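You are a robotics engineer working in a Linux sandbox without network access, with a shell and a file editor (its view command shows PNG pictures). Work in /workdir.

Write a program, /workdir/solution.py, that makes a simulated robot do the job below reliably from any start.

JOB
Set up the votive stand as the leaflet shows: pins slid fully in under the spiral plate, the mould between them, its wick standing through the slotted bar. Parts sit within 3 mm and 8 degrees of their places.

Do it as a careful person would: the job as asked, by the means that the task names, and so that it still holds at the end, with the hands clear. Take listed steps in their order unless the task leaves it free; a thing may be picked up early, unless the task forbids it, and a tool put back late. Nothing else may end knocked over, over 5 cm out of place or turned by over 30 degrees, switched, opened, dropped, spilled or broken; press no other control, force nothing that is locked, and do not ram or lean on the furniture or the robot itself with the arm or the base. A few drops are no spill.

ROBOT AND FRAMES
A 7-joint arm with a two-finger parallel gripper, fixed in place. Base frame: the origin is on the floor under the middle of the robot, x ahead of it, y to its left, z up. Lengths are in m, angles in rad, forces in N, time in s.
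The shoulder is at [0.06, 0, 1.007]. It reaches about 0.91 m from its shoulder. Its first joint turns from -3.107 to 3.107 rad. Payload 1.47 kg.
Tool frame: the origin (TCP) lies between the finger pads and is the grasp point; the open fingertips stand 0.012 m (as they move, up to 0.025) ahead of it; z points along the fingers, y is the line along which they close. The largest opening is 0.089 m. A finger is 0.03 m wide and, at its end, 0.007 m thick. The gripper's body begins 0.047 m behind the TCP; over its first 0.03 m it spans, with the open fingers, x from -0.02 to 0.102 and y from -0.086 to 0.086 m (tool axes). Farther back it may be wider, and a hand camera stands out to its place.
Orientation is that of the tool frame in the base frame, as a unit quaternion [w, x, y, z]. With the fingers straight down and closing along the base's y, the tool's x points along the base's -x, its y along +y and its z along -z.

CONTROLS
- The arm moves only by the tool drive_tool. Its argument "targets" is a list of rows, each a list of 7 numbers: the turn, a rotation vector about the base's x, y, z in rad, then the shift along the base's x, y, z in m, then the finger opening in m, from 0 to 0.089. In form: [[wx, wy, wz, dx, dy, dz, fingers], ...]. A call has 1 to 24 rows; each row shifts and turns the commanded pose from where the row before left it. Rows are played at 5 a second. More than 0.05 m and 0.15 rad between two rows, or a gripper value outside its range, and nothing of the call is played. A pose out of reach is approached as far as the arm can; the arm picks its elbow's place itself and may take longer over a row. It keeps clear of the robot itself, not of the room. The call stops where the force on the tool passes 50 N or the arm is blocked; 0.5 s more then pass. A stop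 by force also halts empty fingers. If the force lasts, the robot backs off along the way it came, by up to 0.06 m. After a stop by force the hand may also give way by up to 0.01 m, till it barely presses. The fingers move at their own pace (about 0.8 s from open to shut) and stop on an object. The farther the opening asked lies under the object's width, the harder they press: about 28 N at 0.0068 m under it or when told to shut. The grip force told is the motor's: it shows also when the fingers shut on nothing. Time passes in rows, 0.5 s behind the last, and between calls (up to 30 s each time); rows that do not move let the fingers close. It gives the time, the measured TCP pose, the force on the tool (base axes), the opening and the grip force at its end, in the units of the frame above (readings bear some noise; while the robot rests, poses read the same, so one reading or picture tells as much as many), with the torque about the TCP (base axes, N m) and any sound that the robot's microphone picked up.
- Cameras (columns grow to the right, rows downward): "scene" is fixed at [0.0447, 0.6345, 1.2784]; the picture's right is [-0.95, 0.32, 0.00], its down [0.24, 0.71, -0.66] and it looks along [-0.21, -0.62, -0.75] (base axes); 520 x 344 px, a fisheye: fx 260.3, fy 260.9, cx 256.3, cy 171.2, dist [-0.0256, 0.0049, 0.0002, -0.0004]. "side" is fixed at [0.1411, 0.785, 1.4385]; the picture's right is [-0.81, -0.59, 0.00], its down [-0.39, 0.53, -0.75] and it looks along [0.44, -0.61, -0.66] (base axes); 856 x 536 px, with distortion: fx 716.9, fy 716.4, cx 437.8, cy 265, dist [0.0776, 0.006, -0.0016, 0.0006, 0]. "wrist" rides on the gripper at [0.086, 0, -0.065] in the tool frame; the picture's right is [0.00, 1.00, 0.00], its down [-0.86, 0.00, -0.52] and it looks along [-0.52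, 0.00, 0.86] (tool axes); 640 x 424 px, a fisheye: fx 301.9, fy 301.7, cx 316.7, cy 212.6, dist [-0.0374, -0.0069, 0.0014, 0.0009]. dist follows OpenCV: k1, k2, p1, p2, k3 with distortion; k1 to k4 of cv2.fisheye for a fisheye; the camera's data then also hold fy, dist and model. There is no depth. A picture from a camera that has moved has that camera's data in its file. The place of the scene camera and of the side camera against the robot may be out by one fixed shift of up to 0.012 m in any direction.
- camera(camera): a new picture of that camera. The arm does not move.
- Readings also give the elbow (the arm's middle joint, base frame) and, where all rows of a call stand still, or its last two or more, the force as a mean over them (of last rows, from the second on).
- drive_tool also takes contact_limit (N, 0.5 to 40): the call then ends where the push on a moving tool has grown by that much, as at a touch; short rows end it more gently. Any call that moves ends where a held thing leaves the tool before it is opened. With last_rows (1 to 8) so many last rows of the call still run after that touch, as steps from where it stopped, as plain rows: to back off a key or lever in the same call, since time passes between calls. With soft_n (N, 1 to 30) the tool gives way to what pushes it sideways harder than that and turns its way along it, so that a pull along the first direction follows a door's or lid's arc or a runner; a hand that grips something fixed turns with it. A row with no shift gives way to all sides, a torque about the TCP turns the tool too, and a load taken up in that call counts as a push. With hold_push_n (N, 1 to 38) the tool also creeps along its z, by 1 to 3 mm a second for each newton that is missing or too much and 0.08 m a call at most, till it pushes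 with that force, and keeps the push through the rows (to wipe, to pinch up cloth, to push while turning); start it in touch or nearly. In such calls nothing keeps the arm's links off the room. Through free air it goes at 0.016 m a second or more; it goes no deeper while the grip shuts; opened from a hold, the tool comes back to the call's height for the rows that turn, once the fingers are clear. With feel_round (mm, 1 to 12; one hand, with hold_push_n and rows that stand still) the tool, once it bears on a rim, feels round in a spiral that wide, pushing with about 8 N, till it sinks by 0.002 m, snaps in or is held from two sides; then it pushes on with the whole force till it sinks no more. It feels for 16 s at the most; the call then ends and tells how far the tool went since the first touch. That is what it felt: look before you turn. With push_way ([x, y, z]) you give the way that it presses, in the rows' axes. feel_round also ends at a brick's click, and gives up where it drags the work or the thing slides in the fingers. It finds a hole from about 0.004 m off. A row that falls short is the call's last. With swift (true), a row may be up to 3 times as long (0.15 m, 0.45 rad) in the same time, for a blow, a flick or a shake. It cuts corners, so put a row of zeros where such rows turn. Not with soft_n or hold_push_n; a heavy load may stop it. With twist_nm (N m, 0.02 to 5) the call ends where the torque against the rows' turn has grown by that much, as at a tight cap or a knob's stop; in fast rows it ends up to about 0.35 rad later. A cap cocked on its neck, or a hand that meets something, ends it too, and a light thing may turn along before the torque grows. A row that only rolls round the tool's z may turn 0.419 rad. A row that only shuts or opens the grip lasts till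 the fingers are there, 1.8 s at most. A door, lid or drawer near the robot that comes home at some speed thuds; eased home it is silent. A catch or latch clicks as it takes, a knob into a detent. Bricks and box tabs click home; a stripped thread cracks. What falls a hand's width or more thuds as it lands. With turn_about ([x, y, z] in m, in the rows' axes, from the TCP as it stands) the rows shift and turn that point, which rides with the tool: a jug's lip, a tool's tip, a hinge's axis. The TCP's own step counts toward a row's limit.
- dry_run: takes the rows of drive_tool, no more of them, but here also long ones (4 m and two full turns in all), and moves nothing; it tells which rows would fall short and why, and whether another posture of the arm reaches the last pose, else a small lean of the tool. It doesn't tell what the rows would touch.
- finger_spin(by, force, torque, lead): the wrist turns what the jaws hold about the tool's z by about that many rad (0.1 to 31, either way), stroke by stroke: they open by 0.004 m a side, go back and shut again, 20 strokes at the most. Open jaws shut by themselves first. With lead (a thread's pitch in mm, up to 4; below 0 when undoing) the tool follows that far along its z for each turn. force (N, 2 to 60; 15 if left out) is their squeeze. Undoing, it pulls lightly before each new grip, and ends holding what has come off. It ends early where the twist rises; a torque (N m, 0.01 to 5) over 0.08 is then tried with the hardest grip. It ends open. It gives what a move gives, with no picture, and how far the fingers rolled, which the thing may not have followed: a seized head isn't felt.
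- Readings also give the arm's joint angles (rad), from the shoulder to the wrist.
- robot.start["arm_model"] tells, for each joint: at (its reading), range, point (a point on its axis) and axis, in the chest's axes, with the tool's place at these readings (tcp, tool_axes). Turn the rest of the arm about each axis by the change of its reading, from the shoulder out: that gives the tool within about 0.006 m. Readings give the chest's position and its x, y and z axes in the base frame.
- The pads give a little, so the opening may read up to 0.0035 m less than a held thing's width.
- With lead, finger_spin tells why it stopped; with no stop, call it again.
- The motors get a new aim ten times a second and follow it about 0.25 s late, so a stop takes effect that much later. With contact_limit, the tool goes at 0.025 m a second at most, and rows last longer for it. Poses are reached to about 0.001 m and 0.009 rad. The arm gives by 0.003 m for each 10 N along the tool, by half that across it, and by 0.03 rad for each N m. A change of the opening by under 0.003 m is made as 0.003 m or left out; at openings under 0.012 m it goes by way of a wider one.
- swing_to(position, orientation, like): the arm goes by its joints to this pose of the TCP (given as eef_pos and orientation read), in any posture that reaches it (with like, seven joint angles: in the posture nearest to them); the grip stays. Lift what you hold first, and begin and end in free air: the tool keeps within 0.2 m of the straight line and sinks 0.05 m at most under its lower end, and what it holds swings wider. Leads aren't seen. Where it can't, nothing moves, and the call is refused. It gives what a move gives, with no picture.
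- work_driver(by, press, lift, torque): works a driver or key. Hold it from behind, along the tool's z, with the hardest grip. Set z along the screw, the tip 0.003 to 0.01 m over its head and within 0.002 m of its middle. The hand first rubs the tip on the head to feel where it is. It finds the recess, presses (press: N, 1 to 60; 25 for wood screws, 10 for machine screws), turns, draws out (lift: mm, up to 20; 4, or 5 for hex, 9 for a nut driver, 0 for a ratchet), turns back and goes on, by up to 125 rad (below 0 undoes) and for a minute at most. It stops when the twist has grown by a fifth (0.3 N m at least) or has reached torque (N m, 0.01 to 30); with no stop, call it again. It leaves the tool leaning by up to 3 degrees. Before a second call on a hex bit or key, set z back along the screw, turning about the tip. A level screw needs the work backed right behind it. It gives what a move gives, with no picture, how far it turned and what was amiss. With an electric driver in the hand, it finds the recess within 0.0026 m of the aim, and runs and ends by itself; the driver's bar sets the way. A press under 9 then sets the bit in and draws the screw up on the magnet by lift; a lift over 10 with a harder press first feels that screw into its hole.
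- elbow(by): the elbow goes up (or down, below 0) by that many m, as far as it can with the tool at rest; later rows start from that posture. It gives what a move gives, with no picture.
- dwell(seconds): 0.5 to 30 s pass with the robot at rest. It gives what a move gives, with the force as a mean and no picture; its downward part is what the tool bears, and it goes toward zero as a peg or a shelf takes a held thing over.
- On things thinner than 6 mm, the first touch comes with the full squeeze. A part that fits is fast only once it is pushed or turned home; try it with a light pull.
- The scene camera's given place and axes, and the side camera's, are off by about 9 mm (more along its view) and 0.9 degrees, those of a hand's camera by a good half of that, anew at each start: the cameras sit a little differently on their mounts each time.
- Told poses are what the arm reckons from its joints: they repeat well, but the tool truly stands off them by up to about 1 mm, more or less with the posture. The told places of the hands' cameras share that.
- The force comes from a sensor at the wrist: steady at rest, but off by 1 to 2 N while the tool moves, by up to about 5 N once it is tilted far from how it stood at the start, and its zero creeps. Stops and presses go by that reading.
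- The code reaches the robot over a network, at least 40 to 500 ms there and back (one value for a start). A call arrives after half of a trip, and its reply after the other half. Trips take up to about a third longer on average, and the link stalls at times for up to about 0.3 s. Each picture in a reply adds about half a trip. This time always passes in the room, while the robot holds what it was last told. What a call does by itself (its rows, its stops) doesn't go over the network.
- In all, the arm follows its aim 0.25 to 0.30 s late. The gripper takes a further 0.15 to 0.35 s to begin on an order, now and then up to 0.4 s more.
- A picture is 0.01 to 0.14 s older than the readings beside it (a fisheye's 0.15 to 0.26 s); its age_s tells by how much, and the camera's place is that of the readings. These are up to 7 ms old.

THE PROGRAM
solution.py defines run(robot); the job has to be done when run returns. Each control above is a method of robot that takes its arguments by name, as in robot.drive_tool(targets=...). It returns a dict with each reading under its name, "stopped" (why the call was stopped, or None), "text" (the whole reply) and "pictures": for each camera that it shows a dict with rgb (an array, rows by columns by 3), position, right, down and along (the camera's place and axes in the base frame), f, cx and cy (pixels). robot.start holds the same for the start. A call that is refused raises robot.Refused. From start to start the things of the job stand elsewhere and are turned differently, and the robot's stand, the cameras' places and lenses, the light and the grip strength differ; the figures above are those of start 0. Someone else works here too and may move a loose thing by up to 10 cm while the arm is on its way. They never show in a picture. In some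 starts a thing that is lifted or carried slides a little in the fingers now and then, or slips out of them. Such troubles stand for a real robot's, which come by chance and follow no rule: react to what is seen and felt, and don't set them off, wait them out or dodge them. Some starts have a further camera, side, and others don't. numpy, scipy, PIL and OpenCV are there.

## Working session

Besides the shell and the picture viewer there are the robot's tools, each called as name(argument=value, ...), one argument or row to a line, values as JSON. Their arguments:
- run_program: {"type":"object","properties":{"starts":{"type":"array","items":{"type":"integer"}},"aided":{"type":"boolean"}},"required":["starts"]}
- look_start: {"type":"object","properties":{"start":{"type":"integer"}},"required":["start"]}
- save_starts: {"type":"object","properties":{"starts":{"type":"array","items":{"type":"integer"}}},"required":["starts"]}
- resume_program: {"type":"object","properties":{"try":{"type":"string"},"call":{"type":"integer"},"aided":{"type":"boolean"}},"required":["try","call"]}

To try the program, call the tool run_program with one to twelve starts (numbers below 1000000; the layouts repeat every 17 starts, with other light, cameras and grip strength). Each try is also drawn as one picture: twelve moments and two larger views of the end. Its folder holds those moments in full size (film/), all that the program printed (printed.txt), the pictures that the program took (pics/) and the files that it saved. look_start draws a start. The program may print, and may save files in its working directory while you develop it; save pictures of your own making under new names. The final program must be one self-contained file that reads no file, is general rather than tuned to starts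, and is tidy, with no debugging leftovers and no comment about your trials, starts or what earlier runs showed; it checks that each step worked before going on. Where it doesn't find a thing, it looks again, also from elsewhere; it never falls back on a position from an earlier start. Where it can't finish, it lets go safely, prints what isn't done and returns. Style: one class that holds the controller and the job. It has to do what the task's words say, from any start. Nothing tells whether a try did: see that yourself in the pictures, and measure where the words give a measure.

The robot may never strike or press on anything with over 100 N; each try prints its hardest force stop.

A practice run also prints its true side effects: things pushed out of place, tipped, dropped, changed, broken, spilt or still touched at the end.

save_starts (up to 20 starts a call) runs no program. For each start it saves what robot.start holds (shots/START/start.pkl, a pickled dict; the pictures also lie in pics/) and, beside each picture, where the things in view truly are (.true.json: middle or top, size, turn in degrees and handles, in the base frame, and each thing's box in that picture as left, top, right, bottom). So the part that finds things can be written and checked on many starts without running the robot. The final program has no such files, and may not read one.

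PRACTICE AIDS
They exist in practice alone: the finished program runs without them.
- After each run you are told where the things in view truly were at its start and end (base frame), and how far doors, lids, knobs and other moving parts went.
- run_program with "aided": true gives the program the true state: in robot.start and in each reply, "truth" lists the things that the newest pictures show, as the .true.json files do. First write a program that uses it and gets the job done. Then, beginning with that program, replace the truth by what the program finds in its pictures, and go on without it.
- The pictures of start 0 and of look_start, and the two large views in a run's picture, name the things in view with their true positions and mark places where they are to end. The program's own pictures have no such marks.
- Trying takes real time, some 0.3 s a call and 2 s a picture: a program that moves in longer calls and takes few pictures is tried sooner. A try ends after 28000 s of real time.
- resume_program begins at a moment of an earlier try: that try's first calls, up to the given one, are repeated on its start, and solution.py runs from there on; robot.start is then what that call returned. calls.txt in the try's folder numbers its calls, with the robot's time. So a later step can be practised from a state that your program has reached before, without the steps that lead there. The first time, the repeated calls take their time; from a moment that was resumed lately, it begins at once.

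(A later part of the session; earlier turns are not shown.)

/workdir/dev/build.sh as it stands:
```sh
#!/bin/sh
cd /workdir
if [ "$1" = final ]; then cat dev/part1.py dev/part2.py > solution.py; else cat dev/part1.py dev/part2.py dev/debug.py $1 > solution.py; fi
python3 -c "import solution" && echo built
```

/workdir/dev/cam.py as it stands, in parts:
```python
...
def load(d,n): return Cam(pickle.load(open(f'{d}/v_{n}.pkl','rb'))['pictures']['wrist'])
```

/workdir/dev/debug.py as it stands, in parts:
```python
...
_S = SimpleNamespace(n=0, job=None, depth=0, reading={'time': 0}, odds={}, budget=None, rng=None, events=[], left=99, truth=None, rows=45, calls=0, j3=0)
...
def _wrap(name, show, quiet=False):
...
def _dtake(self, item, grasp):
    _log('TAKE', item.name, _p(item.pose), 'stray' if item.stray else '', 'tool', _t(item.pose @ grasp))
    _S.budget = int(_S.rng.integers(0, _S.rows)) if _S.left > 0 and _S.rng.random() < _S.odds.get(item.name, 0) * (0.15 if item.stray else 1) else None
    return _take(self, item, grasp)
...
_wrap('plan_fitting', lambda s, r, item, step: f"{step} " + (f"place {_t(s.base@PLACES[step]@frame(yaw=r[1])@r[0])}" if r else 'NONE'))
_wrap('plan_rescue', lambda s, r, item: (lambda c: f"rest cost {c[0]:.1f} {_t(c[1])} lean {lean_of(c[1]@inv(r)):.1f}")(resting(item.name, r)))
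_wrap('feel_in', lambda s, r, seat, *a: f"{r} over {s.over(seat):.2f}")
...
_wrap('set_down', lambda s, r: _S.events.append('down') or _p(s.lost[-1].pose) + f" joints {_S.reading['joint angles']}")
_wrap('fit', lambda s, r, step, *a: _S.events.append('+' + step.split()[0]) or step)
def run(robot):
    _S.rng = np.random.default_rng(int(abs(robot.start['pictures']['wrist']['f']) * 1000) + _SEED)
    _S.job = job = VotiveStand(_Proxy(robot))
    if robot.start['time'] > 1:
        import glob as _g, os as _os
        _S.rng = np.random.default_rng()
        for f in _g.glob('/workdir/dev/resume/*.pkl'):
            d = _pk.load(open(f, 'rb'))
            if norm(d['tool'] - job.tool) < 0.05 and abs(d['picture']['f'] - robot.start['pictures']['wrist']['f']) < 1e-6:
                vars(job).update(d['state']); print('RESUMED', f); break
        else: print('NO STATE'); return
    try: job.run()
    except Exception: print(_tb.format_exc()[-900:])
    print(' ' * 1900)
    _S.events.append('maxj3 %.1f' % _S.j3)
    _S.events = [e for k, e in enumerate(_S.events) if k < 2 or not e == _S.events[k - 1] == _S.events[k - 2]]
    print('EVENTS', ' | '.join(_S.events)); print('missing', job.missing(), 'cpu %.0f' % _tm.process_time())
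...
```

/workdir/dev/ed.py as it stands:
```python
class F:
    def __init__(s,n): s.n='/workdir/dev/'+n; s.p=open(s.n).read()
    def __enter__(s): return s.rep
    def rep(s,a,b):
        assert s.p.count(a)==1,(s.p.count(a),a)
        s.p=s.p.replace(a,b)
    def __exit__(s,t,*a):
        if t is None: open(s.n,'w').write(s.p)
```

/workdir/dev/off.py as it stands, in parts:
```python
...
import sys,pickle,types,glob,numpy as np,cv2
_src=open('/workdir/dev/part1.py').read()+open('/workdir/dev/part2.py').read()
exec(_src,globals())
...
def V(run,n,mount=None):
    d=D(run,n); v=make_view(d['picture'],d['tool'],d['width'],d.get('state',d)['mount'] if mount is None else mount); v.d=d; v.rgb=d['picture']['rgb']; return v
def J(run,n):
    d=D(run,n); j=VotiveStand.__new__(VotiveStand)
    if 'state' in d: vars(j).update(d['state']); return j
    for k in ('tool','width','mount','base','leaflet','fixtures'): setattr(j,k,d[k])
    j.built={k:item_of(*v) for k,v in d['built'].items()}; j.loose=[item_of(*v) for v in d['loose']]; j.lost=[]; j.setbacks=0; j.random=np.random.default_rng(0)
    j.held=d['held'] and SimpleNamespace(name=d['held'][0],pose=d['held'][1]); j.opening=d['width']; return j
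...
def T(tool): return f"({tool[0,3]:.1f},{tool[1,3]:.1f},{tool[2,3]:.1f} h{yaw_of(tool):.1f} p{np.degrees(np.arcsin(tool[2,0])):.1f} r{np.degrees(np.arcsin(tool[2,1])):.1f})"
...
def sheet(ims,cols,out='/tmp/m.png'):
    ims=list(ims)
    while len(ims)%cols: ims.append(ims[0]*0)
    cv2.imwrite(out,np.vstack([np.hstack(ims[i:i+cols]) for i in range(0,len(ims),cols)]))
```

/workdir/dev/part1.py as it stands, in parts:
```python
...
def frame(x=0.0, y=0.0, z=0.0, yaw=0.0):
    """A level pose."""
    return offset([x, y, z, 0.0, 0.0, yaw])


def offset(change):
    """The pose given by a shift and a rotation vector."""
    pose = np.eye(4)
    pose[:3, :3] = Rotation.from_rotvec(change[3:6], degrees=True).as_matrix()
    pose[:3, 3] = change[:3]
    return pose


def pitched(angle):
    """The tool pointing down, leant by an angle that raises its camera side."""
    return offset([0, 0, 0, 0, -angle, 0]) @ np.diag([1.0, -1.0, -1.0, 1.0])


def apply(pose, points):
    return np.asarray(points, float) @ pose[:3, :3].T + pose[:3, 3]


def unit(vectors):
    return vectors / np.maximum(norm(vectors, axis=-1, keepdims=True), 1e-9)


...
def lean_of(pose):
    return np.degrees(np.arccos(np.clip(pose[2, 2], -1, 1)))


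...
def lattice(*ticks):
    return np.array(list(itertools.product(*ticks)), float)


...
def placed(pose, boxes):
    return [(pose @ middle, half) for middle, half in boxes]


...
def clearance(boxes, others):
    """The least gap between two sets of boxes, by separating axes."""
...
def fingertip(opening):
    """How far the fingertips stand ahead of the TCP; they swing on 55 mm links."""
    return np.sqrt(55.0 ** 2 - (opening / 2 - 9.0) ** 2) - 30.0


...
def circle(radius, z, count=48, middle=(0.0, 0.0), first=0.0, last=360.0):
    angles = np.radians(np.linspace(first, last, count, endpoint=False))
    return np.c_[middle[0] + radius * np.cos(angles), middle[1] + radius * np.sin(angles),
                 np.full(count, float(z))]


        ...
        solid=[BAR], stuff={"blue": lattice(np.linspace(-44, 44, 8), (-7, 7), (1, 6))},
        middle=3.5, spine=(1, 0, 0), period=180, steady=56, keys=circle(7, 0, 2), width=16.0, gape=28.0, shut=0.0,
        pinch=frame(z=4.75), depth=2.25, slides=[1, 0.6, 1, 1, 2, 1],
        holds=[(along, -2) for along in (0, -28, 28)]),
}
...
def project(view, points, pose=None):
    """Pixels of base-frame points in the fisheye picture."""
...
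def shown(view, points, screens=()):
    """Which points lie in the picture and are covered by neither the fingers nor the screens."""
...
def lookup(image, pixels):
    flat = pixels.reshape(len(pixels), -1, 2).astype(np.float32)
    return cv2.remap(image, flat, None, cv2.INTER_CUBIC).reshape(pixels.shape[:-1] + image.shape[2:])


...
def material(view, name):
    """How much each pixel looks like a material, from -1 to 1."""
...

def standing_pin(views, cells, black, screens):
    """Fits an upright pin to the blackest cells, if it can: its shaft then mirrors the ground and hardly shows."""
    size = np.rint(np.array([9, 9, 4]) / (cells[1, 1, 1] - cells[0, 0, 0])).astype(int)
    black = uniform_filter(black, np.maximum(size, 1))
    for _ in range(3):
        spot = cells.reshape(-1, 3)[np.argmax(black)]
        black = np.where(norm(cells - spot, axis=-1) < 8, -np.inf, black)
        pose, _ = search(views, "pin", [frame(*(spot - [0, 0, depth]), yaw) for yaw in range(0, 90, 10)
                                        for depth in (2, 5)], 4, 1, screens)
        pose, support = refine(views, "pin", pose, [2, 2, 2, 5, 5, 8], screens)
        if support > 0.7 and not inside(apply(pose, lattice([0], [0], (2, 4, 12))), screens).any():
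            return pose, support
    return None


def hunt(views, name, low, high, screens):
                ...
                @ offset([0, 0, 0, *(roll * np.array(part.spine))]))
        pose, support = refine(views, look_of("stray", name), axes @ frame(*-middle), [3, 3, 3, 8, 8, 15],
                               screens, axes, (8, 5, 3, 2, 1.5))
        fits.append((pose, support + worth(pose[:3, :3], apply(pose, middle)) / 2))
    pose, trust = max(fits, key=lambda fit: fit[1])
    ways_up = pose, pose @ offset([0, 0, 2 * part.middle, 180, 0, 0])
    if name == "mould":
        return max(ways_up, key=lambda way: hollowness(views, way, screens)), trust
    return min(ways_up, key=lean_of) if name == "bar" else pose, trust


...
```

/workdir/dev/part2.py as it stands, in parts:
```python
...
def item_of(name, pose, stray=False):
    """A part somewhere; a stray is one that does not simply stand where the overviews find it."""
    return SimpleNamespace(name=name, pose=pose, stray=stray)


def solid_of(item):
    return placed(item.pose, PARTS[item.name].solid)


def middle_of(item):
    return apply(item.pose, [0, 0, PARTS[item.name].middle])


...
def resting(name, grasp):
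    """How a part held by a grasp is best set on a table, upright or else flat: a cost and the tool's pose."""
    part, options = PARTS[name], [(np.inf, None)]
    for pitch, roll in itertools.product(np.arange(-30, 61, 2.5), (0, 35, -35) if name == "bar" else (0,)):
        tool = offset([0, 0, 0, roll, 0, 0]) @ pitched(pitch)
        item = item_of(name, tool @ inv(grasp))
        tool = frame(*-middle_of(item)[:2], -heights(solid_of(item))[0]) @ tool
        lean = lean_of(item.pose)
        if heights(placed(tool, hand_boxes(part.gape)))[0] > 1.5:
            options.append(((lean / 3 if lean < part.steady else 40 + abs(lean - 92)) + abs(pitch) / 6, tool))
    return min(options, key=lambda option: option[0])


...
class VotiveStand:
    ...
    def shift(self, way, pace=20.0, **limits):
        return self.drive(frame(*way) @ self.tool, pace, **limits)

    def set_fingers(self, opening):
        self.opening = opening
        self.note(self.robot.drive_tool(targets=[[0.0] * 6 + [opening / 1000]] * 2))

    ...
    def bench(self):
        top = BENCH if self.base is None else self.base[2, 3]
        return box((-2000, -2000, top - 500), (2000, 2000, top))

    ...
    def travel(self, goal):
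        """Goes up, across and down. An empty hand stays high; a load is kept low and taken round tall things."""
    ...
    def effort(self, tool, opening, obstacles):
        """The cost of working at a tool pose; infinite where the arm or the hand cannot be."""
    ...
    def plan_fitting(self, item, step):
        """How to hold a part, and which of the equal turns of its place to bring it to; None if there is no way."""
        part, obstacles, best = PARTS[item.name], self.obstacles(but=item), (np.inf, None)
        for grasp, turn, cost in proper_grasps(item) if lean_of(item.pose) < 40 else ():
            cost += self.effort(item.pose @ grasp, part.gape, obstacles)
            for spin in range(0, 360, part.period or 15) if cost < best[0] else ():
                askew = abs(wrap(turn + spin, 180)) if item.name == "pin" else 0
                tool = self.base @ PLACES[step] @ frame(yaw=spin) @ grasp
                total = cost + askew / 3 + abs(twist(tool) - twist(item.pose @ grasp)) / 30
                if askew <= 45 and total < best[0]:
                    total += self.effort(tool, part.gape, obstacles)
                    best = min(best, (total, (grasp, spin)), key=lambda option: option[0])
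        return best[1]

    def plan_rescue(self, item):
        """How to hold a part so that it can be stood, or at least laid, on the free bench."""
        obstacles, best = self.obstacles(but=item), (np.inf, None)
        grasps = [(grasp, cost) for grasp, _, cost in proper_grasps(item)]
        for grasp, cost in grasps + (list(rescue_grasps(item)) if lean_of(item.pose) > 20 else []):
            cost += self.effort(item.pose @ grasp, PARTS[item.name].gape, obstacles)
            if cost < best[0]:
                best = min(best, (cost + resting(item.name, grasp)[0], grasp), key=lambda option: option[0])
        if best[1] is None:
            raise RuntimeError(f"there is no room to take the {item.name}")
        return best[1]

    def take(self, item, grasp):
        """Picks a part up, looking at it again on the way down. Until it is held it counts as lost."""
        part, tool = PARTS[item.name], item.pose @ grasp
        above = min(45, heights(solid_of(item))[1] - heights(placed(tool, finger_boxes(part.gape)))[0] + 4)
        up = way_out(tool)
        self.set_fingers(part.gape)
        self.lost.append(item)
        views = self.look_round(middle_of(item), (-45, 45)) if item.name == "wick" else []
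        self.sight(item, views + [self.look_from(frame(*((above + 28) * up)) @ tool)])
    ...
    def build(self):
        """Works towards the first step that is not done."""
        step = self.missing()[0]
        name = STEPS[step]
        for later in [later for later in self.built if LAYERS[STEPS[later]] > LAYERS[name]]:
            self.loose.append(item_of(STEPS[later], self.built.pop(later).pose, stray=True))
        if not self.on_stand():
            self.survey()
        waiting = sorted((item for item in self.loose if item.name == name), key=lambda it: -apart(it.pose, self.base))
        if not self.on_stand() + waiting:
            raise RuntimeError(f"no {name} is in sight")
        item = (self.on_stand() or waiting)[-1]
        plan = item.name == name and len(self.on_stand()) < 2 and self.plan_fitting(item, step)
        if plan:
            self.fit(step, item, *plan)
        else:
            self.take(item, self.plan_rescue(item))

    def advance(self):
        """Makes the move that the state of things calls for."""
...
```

View /tmp/m.png

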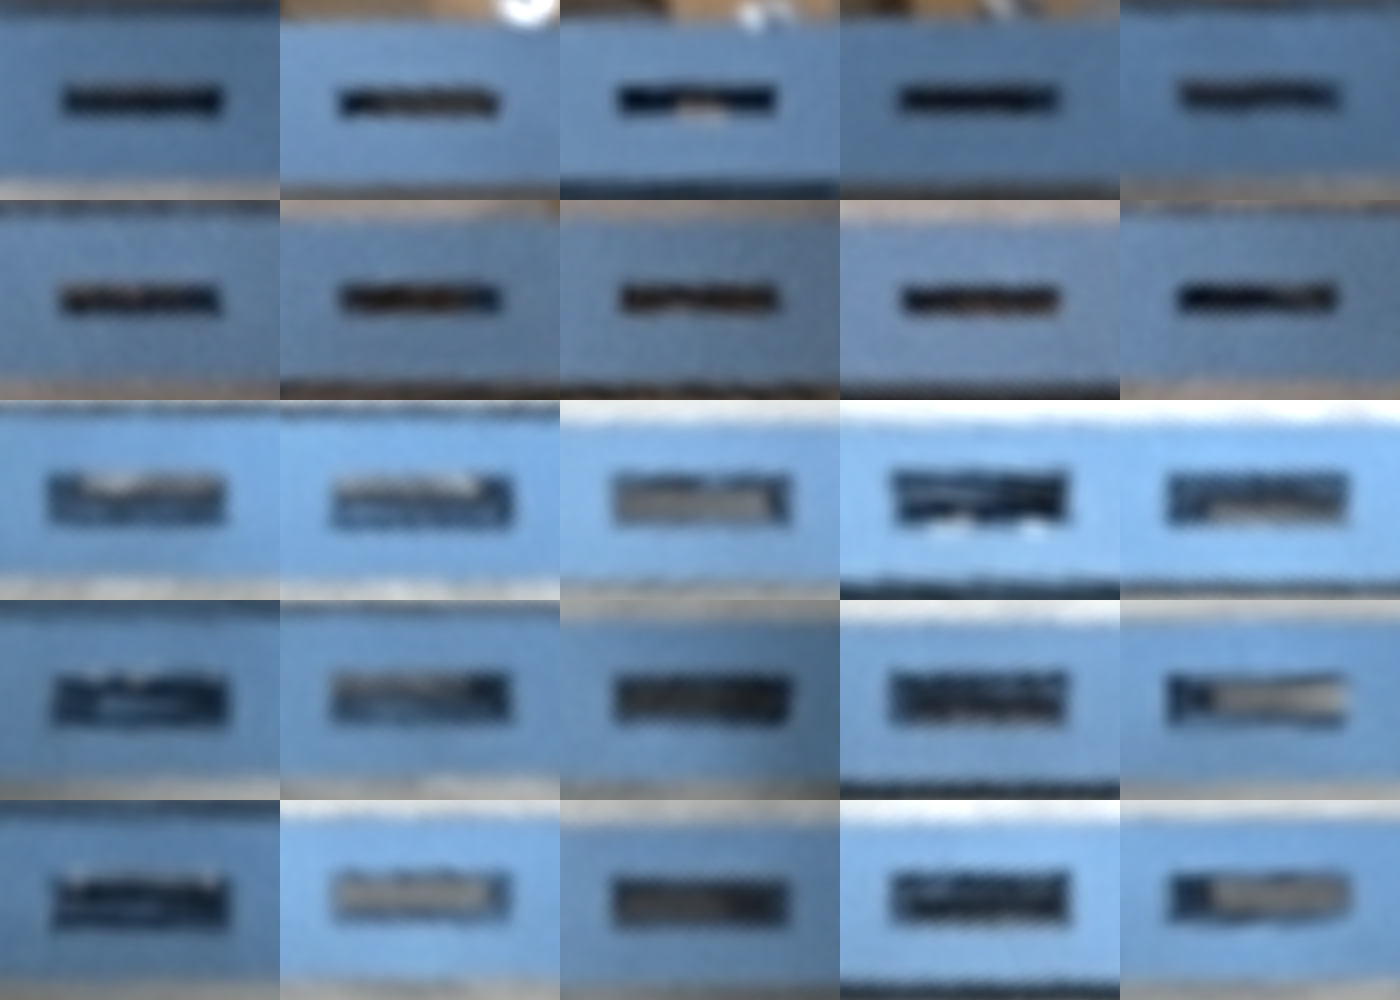

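```bash
cd /workdir && cat > /tmp/e.py <<'EOF'
import sys; sys.path.insert(0,'/workdir/dev')
from ed import F
with F('part1.py') as rep:
    rep('''def standing_pin(views''','''def slot_width(views, bar, screens):
    """How wide the bar's slot looks in its top face: less than on the chamfered underside. Middling if unseen."""
    strips = apply(bar, lattice((-20, 20, -6, -3, 0, 3, 6), np.arange(-5, 5, 0.25), [7])).reshape(7, -1, 3)
    widths = [4.3]
    for view in views:
        if unit(view.pose[:3, 3] - bar[:3, 3]) @ bar[:3, 2] > 0.3 and shown(view, strips, screens).all():
            shades = [lookup(view.hues[hue], project(view, strips)) for hue in ("blue", "dark")]
            widths.append(0.25 * np.sum(np.minimum(*[shade[2:].mean(0) / shade[:2].mean() for shade in shades]) < 0.75))
    return np.mean(widths)


def standing_pin(views''')
    rep('''    return min(ways_up, key=lean_of) if name == "bar" else pose, trust
''','''    if name == "bar":
        return min(ways_up, key=lambda way: slot_width(views, way, screens) + lean_of(way) / 1000), trust
    return pose, trust
''')
    rep('period=180, steady=56,','period=180, steady=80,')
    rep('holds=[(along, -2) for along in (0, -28, 28)]','holds=[(along, bite) for along in (0, -34, 34) for bite in (2, -2)]')
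with F('part2.py') as rep:
    rep('''    for pitch, roll in itertools.product(np.arange(-30, 61, 2.5), (0, 35, -35) if name == "bar" else (0,)):
''','''    steepest, rolls = (75, (0, 35, -35)) if name == "bar" else (60, (0,))
    for pitch, roll in itertools.product(np.arange(-30, steepest + 1, 2.5), rolls):
''')
    rep('''on the free bench."""
        obstacles, best''','''on the free bench; None if there is no way."""
        obstacles, best''')
    rep('''        if best[1] is None:
            raise RuntimeError(f"there is no room to take the {item.name}")
        return best[1]
''','''        return best[1]

    def drag(self, item):
        """Presses the shut fingertips on a part that is too hemmed in to be grasped, and draws it into the open."""
        obstacles, options = self.obstacles(but=item), []
        way = max(circle(35, 0, 24), key=lambda way: 3 * self.setbacks * self.random.random() + sum(
            min(clearance(placed(frame(*(t * way)), solid_of(item)), obstacles), 20) for t in (0.1, 0.4, 1)))
        for heading, x, y in itertools.product(range(0, 360, 15), (0, -10, 10), (0, -5, 5)):
            tool = frame(*middle_of(item), heading) @ frame(x, y, fingertip(0) + 3) @ pitched(0)
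            efforts = [self.effort(frame(*(t * way)) @ tool, 0, obstacles) for t in (0, 1)]
            options.append((sum(efforts) + np.hypot(x, y) / 3, tool))
        cost, tool = min(options, key=lambda option: option[0])
        if cost == np.inf:
            raise RuntimeError(f"there is no room to get at the {item.name}")
        self.lost.append(item)
        self.checked = False
        self.travel(frame(z=45) @ tool)
        self.set_fingers(0.0)
        if self.shift([0, 0, -50], 3.0, contact_limit=3):
            self.shift(way, 3.0, hold_push_n=4)
        self.shift([0, 0, 35], 8.0)
''')
    rep('''        else:
            self.take(item, self.plan_rescue(item))
''','''        elif (grasp := self.plan_rescue(item)) is not None:
            self.take(item, grasp)
        else:
            self.drag(item)
''')
with F('debug.py') as rep:
    rep('''lambda s, r, item: (lambda c:''','''lambda s, r, item: 'NONE' if r is None else (lambda c:''')
    rep('''_wrap('fit',''','''_wrap('drag', lambda s, r, item: _S.events.append('drag') or item.name)
_wrap('fit',''')
EOF
python3 /tmp/e.py; cat > /tmp/c.py <<'EOF'
import sys,time; sys.path.insert(0,'/workdir/dev')
from off import *
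H=pickle.load(open('/tmp/hunts_bar.pkl','rb'))
for run,ns,pose in H:
    j=J(run,ns[-1]); vs=[V(run,n) for n in ns]
    if lean_of(pose)>90: pose=pose@offset([0,0,7,180,0,0])
    print(run,[round(2*slot_width([v],pose,j.obstacles())-4.3,1) for v in vs],'%.2f'%slot_width(vs,pose,j.obstacles()))
run,ns,pose=H[7]; j=J(run,ns[-1]); it=item_of('bar',pose@offset([0,0,7,180,0,0]),True); j.loose=[it]
g=j.plan_rescue(it); print(T(it.pose@g)); c,t=resting('bar',g); print(c,T(t),lean_of(t@inv(g)))
EOF
python3 /tmp/c.py
```

```text
(18, 16) [np.float64(4.3), np.float64(4.3), np.float64(4.3), np.float64(4.3), np.float64(4.3)] 4.30
(20, 4) [np.float64(4.0), np.float64(3.8), np.float64(4.0), np.float64(4.0), np.float64(3.8)] 3.97
(20, 5) [np.float64(4.3), np.float64(4.3), np.float64(4.3), np.float64(4.3), np.float64(4.3)] 4.30
(20, 5) [np.float64(4.0), np.float64(2.2)] 3.52
(20, 6) [np.float64(4.0), np.float64(4.3), np.float64(4.3), np.float64(3.8), np.float64(3.8)] 4.05
(20, 7) [np.float64(4.3), np.float64(5.8), np.float64(5.3), np.float64(6.0), np.float64(5.8)] 5.41
(20, 7) [np.float64(6.0), np.float64(6.5), np.float64(5.3), np.float64(5.5), np.float64(5.8)] 5.55
(20, 7) [np.float64(6.5), np.float64(5.8), np.float64(5.8), np.float64(6.3), np.float64(6.0)] 5.76
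(20, 7) [np.float64(6.0), np.float64(6.0), np.float64(5.3), np.float64(6.3), np.float64(5.5)] 5.55
(20, 7) [np.float64(6.0), np.float64(5.8), np.float64(5.8), np.float64(5.8), np.float64(5.8)] 5.55
(20, 7) [np.float64(7.0), np.float64(5.5), np.float64(5.8), np.float64(6.3), np.float64(5.5)] 5.72
(679.7,233.7,749.8 h-137.2 p-30.0 r0.0)
37.53222710188301 (-35.0,0.0,70.3 h0.0 p75.0 r0.0) 75.09668130564901
```

```bash
cd /workdir && sed -i 's/widths = \[4.3\]/widths = [4.9]/' dev/part1.py && sed -i 's/int(_S.rng.integers(0, _S.rows))/int(_S.rng.integers(*(_S.rows[item.name] if isinstance(_S.rows, dict) else (0, _S.rows))))/' dev/debug.py && cat > /tmp/x.py <<'EOF'
_S.odds={'wick':1,'bar':1}; _S.left=3; _S.rows={'wick':(4,19),'bar':(6,26)}; _SEED=13
EOF
dev/build.sh /tmp/x.py
```

```text
built
```

run_program(
  starts=[5,7,8,9],
  aided=true,
)

```text
start 5: the program ran to its end; ended at 992 s after 601 calls; force stops 0; side effects: none; picture: runs/021_start5/film.png
truly, at the start (base frame, m): sliding pin middle [0.444, 0.337, 0.736], turned -125.0 degrees; sliding pin middle [0.531, 0.413, 0.736], turned -52.0 degrees; sliding pin middle [0.73, 0.337, 0.736], turned -49.0 degrees; sliding pin middle [0.622, 0.435, 0.736], turned -113.0 degrees; spiral plate middle [0.488, 0.109, 0.733], turned -139.0 degrees; votive mould middle [0.739, 0.446, 0.745], turned 91.0 degrees; short wooden wick middle [0.722, 0.175, 0.763], turned -90.0 degrees; slotted bar middle [0.722, 0.065, 0.735], turned -90.0 degrees
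truly, at the end (base frame, m): sliding pin middle [0.637, 0.333, 0.739], turned 177.0 degrees; sliding pin middle [0.605, 0.3, 0.739], turned -89.0 degrees; sliding pin middle [0.637, 0.268, 0.739], turned 0.0 degrees; sliding pin middle [0.669, 0.3, 0.739], turned 0.0 degrees; spiral plate middle [0.637, 0.292, 0.743], turned -92.0 degrees; votive mould middle [0.636, 0.3, 0.761], turned 87.0 degrees; short wooden wick middle [0.636, 0.3, 0.781], turned -90.0 degrees; slotted bar middle [0.636, 0.3, 0.79], turned -91.0 degrees; votive stand leaflet middle [0.884, 0.379, 0.848], turned -92.0 degrees
985.5|599] set_fingers 40.0 -> 40.0 force 0.0 F [-0.3, -0.3, 0.4] 
The votive stand is set up.
                                                                                                                                                                                                                                                                                                                                                                                                                                                                                                                                                                                                                                                                                                                                                                                                                                                                                                                                                                                                                                                                                                                                                                                                                                                                                                                                                                                                                                                                                                                                                                                                                                                                                                                                                              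                                                                                                                                                                                                              
EVENTS +first | +second | +third | +fourth | REAL-SLIP plate | !the plate slipped from the fingers | hunt plate l170 z14 t0.32 | !the plate is no longer where it was | hunt plate l1 z-1 t0.65 | !the plate is askew in the fingers | !the plate slipped from the fingers | hunt plate l0 z-1 t1.35 | +plate | +mould | inject wick | !the wick slipped from the fingers | hunt wick l0 z0 t0.86 | +wick | inject bar | !the bar slipped from the fingers | hunt bar l1 z12 t1.20 | +bar | maxj3 1.7
missing [] cpu 55

start 7: the program ran to its end; ended at 715 s after 436 calls; force stops 0; side effects: none; picture: runs/021_start7/film.png
truly, at the start (base frame, m): sliding pin middle [0.42, 0.376, 0.736], turned 63.0 degrees; sliding pin middle [0.508, 0.449, 0.736], turned -72.0 degrees; sliding pin middle [0.504, 0.395, 0.736], turned -129.0 degrees; sliding pin middle [0.47, 0.485, 0.736], turned 48.0 degrees; spiral plate middle [0.488, 0.122, 0.733], turned -74.0 degrees; votive mould middle [0.677, 0.447, 0.745], turned 156.0 degrees; short wooden wick middle [0.672, 0.175, 0.763], turned -90.0 degrees; slotted bar middle [0.672, 0.065, 0.735], turned -90.0 degrees
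truly, at the end (base frame, m): sliding pin middle [0.555, 0.3, 0.739], turned 1.0 degrees; sliding pin middle [0.619, 0.3, 0.739], turned -90.0 degrees; sliding pin middle [0.587, 0.268, 0.739], turned 180.0 degrees; sliding pin middle [0.587, 0.332, 0.739], turned 0.0 degrees; spiral plate middle [0.586, 0.291, 0.743], turned -92.0 degrees; votive mould middle [0.586, 0.3, 0.761], turned 153.0 degrees; short wooden wick middle [0.587, 0.3, 0.781], turned -90.0 degrees; slotted bar middle [0.587, 0.301, 0.79], turned -90.0 degrees; votive stand leaflet middle [0.846, 0.289, 0.848], turned -93.0 degrees
rt 0.96
[ 706.5|433]    refine bar [101, 102, 103] (587.2,299.2,784.7 y-90.2 l0.0) -> (587.2,299.7,784.9 y-89.7 l0.7) support 0.97
[ 706.5|433] inspect first pin:0.31 second pin:0.24 third pin:0.21 fourth pin:0.11 plate:0.30 mould:0.54 wick:0.10 bar:0.21 
[ 708.3|434] set_fingers 40.0 -> 40.0 force 0.0 F [0.8, 0.4, -0.3] 
The votive stand is set up.
                                                                                                                                                                                                                                                                                                                                                                                                                                                                                                                                                                                                                                                                                                                                                                                                                                                                                                                                                                                                                                                                                                                                                                                                                                                                                                                                                                                                                                                                                          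                                                                                                                                                                                                                                                                                                                                                                                                                                                                                  
EVENTS +first | +second | +third | +fourth | +plate | +mould | inject wick | !the wick slipped from the fingers | hunt wick l0 z22 t0.86 | inject bar | !the bar slipped from the fingers | hunt bar l1 z12 t1.19 | +bar | maxj3 1.3
missing [] cpu 33

start 8: the program ran to its end; ended at 655 s after 411 calls; force stops 0; side effects: none; picture: runs/021_start8/film.png
truly, at the start (base frame, m): sliding pin middle [0.436, 0.345, 0.736], turned -67.0 degrees; sliding pin middle [0.412, 0.457, 0.736], turned -106.0 degrees; sliding pin middle [0.552, 0.436, 0.736], turned -111.0 degrees; sliding pin middle [0.698, 0.505, 0.736], turned -116.0 degrees; spiral plate middle [0.459, 0.128, 0.733], turned -81.0 degrees; votive mould middle [0.654, 0.444, 0.745], turned 116.0 degrees; short wooden wick middle [0.672, 0.175, 0.763], turned -90.0 degrees; slotted bar middle [0.672, 0.065, 0.735], turned -90.0 degrees
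truly, at the end (base frame, m): sliding pin middle [0.619, 0.3, 0.739], turned 0.0 degrees; sliding pin middle [0.587, 0.332, 0.739], turned 179.0 degrees; sliding pin middle [0.587, 0.268, 0.739], turned -89.0 degrees; sliding pin middle [0.555, 0.3, 0.739], turned 179.0 degrees; spiral plate middle [0.586, 0.291, 0.743], turned -92.0 degrees; votive mould middle [0.587, 0.299, 0.761], turned 113.0 degrees; short wooden wick middle [0.587, 0.299, 0.781], turned -92.0 degrees; slotted bar middle [0.588, 0.3, 0.79], turned -91.0 degrees; votive stand leaflet middle [0.835, 0.388, 0.848], turned -86.0 degrees
rt 1.00
[ 649.4|409]    refine bar [99, 100, 101] (587.3,300.0,785.1 y-90.0 l0.0) -> (587.9,299.4,785.4 y-91.4 l0.3) support 0.96
[ 649.4|409] inspect first pin:0.31 second pin:0.15 third pin:0.16 fourth pin:0.09 plate:0.34 mould:0.50 wick:0.38 bar:0.34 
[ 651.0|410] set_fingers 40.0 -> 39.6 force 0.1 F [-0.5, -0.5, -0.4] 
The votive stand is set up.
                                                                                                                                                                                                                                                                                                                                                                                                                                                                                                                                                                                                                                                                                                                                                                                                                                                                                                                                                                                                                                                                                                                                                                                                                                                                                                                                                                                                                                                                                     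                                                                                                                                                                                                                                                                                                                                                                                                                                                                                       
EVENTS +first | +second | +third | +fourth | +plate | +mould | inject wick | !the wick slipped from the fingers | hunt wick l0 z22 t0.84 | inject bar | !the bar slipped from the fingers | hunt bar l0 z1 t1.29 | +bar | maxj3 1.3
missing [] cpu 34

start 9: the program ran to its end; ended at 765 s after 462 calls; force stops 0; side effects: none; picture: runs/021_start9/film.png
truly, at the start (base frame, m): sliding pin middle [0.572, 0.354, 0.736], turned -104.0 degrees; sliding pin middle [0.516, 0.38, 0.736], turned -120.0 degrees; sliding pin middle [0.631, 0.347, 0.736], turned 62.0 degrees; sliding pin middle [0.71, 0.38, 0.736], turned -47.0 degrees; spiral plate middle [0.486, 0.119, 0.733], turned -81.0 degrees; votive mould middle [0.817, 0.35, 0.745], turned -176.0 degrees; short wooden wick middle [0.722, 0.075, 0.763], turned -90.0 degrees; slotted bar middle [0.722, -0.035, 0.735], turned -90.0 degrees
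truly, at the end (base frame, m): sliding pin middle [0.669, 0.2, 0.739], turned -90.0 degrees; sliding pin middle [0.637, 0.232, 0.739], turned 180.0 degrees; sliding pin middle [0.637, 0.169, 0.739], turned 91.0 degrees; sliding pin middle [0.605, 0.2, 0.739], turned -90.0 degrees; spiral plate middle [0.637, 0.192, 0.743], turned -92.0 degrees; votive mould middle [0.637, 0.201, 0.761], turned 173.0 degrees; short wooden wick middle [0.638, 0.201, 0.781], turned -93.0 degrees; slotted bar middle [0.638, 0.201, 0.79], turned -92.0 degrees; votive stand leaflet middle [0.898, 0.069, 0.848], turned -97.0 degrees
l0.0) -> (637.8,200.3,784.6 y-91.7 l0.2) support 0.94
[ 756.7|459] inspect first pin:0.32 second pin:0.10 third pin:0.27 fourth pin:0.15 plate:0.39 mould:0.16 wick:0.31 bar:0.28 
[ 758.7|460] set_fingers 40.0 -> 39.9 force 0.0 F [-0.4, 0.2, 0.2] 
The votive stand is set up.
                                                                                                                                                                                                                                                                                                                                                                                                                                                                                                                                                                                                                                                                                                                                                                                                                                                                                                                                                                                                                                                                                                                                                                                                                                                                                                                                                                                                                                                                                                                                                                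                                                                                                                                                                                                                                                                                                                                                                                                            
EVENTS +first | +second | +third | +fourth | +plate | +mould | inject wick | !the wick slipped from the fingers | hunt wick l20 z25 t0.90 | inject wick | !the wick slipped from the fingers | hunt wick l0 z22 t0.89 | inject bar | !the bar slipped from the fingers | hunt bar l1 z12 t1.26 | +bar | maxj3 1.8
missing [] cpu 40
```

```bash
cd /workdir && n=$(grep -n "TAKE plate" runs/021_start5/printed.txt | head -1 | cut -d: -f1); sed -n "$n,+62p" runs/021_start5/printed.txt | sed 's/  */ /g' | sed 's/ J \[.*//' | cut -c1-210
```

```text
[ 318.9|198] TAKE plate (493.9,115.1,718.6 y-138.3 l0.0) tool (436.5,86.8,752.4 h26.2 p0.0 r0.0)
[ 322.0|199] set_fingers 24.0 -> 24.8 force 0.1 F [-0.7, -0.1, 0.3] 
[ 327.6|202] look 49 (435.7,87.0,800.2 h26.1 p-0.2 r0.2) w 24.8
[ 327.6|202] refine plate [49] (493.9,114.1,718.6 y-138.3 l0.0) -> (493.8,114.4,718.6 y-138.7 l0.0) support 0.88
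[ 330.1|205] look 50 (436.0,86.9,777.5 h26.0 p0.1 r-0.4) w 24.8
[ 330.1|205] refine plate [50] (493.8,114.4,718.6 y-138.7 l0.0) -> (493.9,114.7,718.6 y-138.7 l0.0) support 0.86
[ 333.0|208] settle miss [-0.01 -0.41 0.21] turn [-0.12 -0.5 0.06] 
[ 335.1|209] drive {'contact_limit': 4} -> (435.7,87.1,753.1 h26.0 p0.4 r0.3) miss [-0.4 0.6 0.7] F [-0.7, -0.2, 0.3] w 24.8 
[ 336.8|210] set_fingers 2.0 -> 10.0 force 21.8 F [-0.6, 0.0, 0.4] 
[ 339.0|213] look 51 (435.6,87.0,762.1 h26.0 p0.3 r0.3) w 10.0
[ 339.0|213] refine plate [51] (493.5,115.1,727.4 y-138.5 l0.3) -> (493.3,115.1,727.7 y-138.5 l0.4) support 0.80
[ 342.4|214] !! the plate slipped from the fingers
Setback: the plate slipped from the fingers.
[ 344.1|215] set_fingers 24.0 -> 24.4 force 0.1 F [-0.3, -0.3, -0.1] 
[ 350.3|218] look 52 (552.2,215.8,860.4 h162.4 p-0.1 r0.1) w 24.4
[ 355.0|221] look 53 (567.5,229.8,860.6 h92.9 p0.1 r-0.4) w 24.4
[ 359.8|224] look 54 (585.1,217.2,860.7 h22.5 p-0.0 r0.2) w 24.4
[ 364.4|227] look 55 (580.5,198.3,860.9 h-47.5 p-0.1 r0.0) w 24.4
[ 369.0|230] look 56 (559.8,195.3,861.1 h-117.5 p0.1 r-0.1) w 24.4
[ 369.0|230] HUNT plate [52, 53, 54, 55, 56] [454.0, 96.0, 719.0] [684.0, 326.0, 831.0] -> (541.5,177.9,732.3 y-154.2 l170.0) trust 0.32 err [ 4.1 6.5 -3.6] tilt 0 cpu 5
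[ 378.4|233] look 57 (636.6,282.3,850.6 h-87.5 p-0.2 r-0.1) w 24.4
[ 384.6|236] look 58 (651.5,308.5,850.6 h27.5 p0.1 r0.1) w 24.4
[ 391.0|239] look 59 (622.7,310.1,850.8 h142.6 p0.1 r-0.0) w 24.4
[ 391.0|239] refine pin [57, 58, 59] (636.4,268.7,721.6 y-90.1 l0.0) -> (636.4,267.9,721.8 y-90.1 l0.0) support 0.94
[ 391.0|239] refine pin [57, 58, 59] (668.0,300.1,721.6 y-0.1 l0.0) -> (668.1,300.1,721.7 y-0.4 l0.0) support 0.93
[ 391.0|239] refine pin [57, 58, 59] (605.0,300.3,721.6 y179.9 l0.0) -> (604.7,300.2,721.7 y-179.9 l0.0) support 0.87
[ 391.0|239] refine pin [57, 58, 59] (636.6,331.7,721.6 y89.9 l0.0) -> (636.5,332.5,721.7 y90.0 l0.0) support 0.58
[ 391.0|239] inspect first pin:0.55 second pin:0.10 third pin:0.20 fourth pin:0.58 
[ 399.3|243] look 60 (544.5,230.2,972.9 h-0.0 p20.0 r-0.1) w 24.4
[ 403.3|246] look 61 (546.1,450.0,972.8 h-0.0 p20.0 r-0.1) w 24.4
[ 403.3|246] survey bar(721.7,63.4,730.6 y90.1 l0.0) wick(721.1,174.7,722.6 y93.8 l0.0) mould(738.7,445.6,718.6 y63.4 l0.0) plate(541.1,177.7,718.6 y-122.5 l0.0) 
[ 403.3|246] plan_fitting plate place (619.2,238.5,762.4 h74.4 p0.0 r0.0) 
[ 403.3|246] TAKE plate (541.1,177.7,718.6 y-122.5 l0.0) tool (493.5,134.9,752.4 h42.0 p0.0 r0.0)
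[ 405.7|247] set_fingers 24.0 -> 24.4 force 0.0 F [-0.8, -0.4, 0.4] 
[ 411.2|250] look 62 (492.7,135.2,801.9 h42.2 p0.0 r0.3) w 24.4
[ 411.2|250] refine plate [62] (541.1,177.7,718.6 y-122.5 l0.0) -> (541.2,177.5,718.6 y-122.6 l0.0) support 0.86
[ 413.6|253] look 63 (494.1,135.2,777.2 h41.7 p-0.0 r-0.3) w 24.4
[ 413.6|253] refine plate [63] (543.2,180.5,718.6 y-122.6 l0.0) -> (543.9,180.2,718.6 y-122.4 l0.0) support 0.04
[ 413.6|253] !! the plate is no longer where it was
Setback: the plate is no longer where it was.
[ 414.8|254] set_fingers 24.400000000000002 -> 24.4 force 0.0 F [-0.6, -0.5, 0.5] 
[ 421.3|257] look 64 (524.9,185.1,862.0 h154.3 p-0.1 r0.2) w 24.4
[ 425.8|260] look 65 (543.1,194.8,860.6 h84.9 p0.1 r-0.1) w 24.4
[ 430.6|263] look 66 (558.2,182.4,860.6 h14.3 p-0.2 r-0.0) w 24.4
[ 435.3|266] look 67 (550.7,163.2,860.8 h-55.3 p0.1 r0.1) w 24.4
[ 440.1|269] look 68 (531.2,163.2,861.2 h-125.7 p-0.1 r0.1) w 24.4
[ 440.1|269] HUNT plate [64, 65, 66, 67, 68] [426.0, 63.0, 719.0] [656.0, 293.0, 831.0] -> (529.3,112.0,718.0 y-22.3 l0.9) trust 0.65 err [ 3.3 8. -12. ] tilt 0 cpu 5
[ 451.8|272] look 69 (544.8,230.2,971.6 h0.1 p20.2 r0.1) w 24.4
[ 455.8|275] look 70 (544.5,450.2,972.5 h0.1 p20.2 r0.1) w 24.4
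[ 455.8|275] survey plate(529.3,112.0,718.0 y-22.3 l0.9) bar(722.0,63.4,730.6 y90.0 l0.0) wick(721.3,174.8,722.6 y92.7 l0.0) mould(739.0,445.7,718.6 y63.4 l0.0) 
[ 455.8|275] plan_fitting plate place (619.2,238.5,762.4 h74.4 p0.0 r0.0) 
[ 455.8|275] TAKE plate (529.3,112.0,718.0 y-22.3 l0.9) stray tool (580.1,73.3,752.1 h142.2 p-0.2 r-0.9)
[ 458.1|276] set_fingers 24.0 -> 24.4 force 0.2 F [-0.5, -0.5, 0.6] 
[ 466.1|280] look 71 (580.3,74.3,802.2 h142.3 p-0.3 r-1.1) w 24.4
[ 466.1|280] refine plate [71] (529.3,112.0,718.0 y-22.3 l0.9) -> (529.7,112.1,718.4 y-23.9 l0.3) support 0.76
[ 468.5|283] look 72 (579.3,72.5,777.9 h140.5 p-0.3 r0.2) w 24.4
[ 468.5|283] refine plate [72] (529.7,112.1,718.4 y-23.9 l0.3) -> (529.7,112.0,718.8 y-24.0 l0.5) support 0.77
[ 471.3|286] settle miss [ 0.3 0.12 -0.13] turn [0.02 0.81 0.11] 
[ 473.4|287] drive {'contact_limit': 4} -> (579.8,71.6,753.8 h140.6 p0.3 r-0.1) miss [0.3 0.3 0.8] F [-0.4, -0.8, 0.3] w 24.4 
[ 475.0|288] set_fingers 2.0 -> 2.8 force 0.1 F [-0.3, -0.6, 0.3] 
[ 476.1|289] !! the plate is askew in the fingers
Setback: the plate is askew in the fingers.
[ 482.6|291] !! the plate slipped from the fingers
```

```bash
cd /workdir && cat > /tmp/c.py <<'EOF'
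import sys,time; sys.path.insert(0,'/workdir/dev')
from off import *
ims=[]
for ns in (range(52,57),range(64,69)):
    vs=[V((21,5),n) for n in ns]
    ims+=[cv2.resize(v.rgb[:,:,::-1],(320,212)) for v in vs]
    ims+=[cv2.resize(np.dstack([(127+127*material(v,'orange')).astype(np.uint8)]*3),(320,212)) for v in vs]
sheet(ims,5)
EOF
python3 /tmp/c.py
```

```text
(no output)
```

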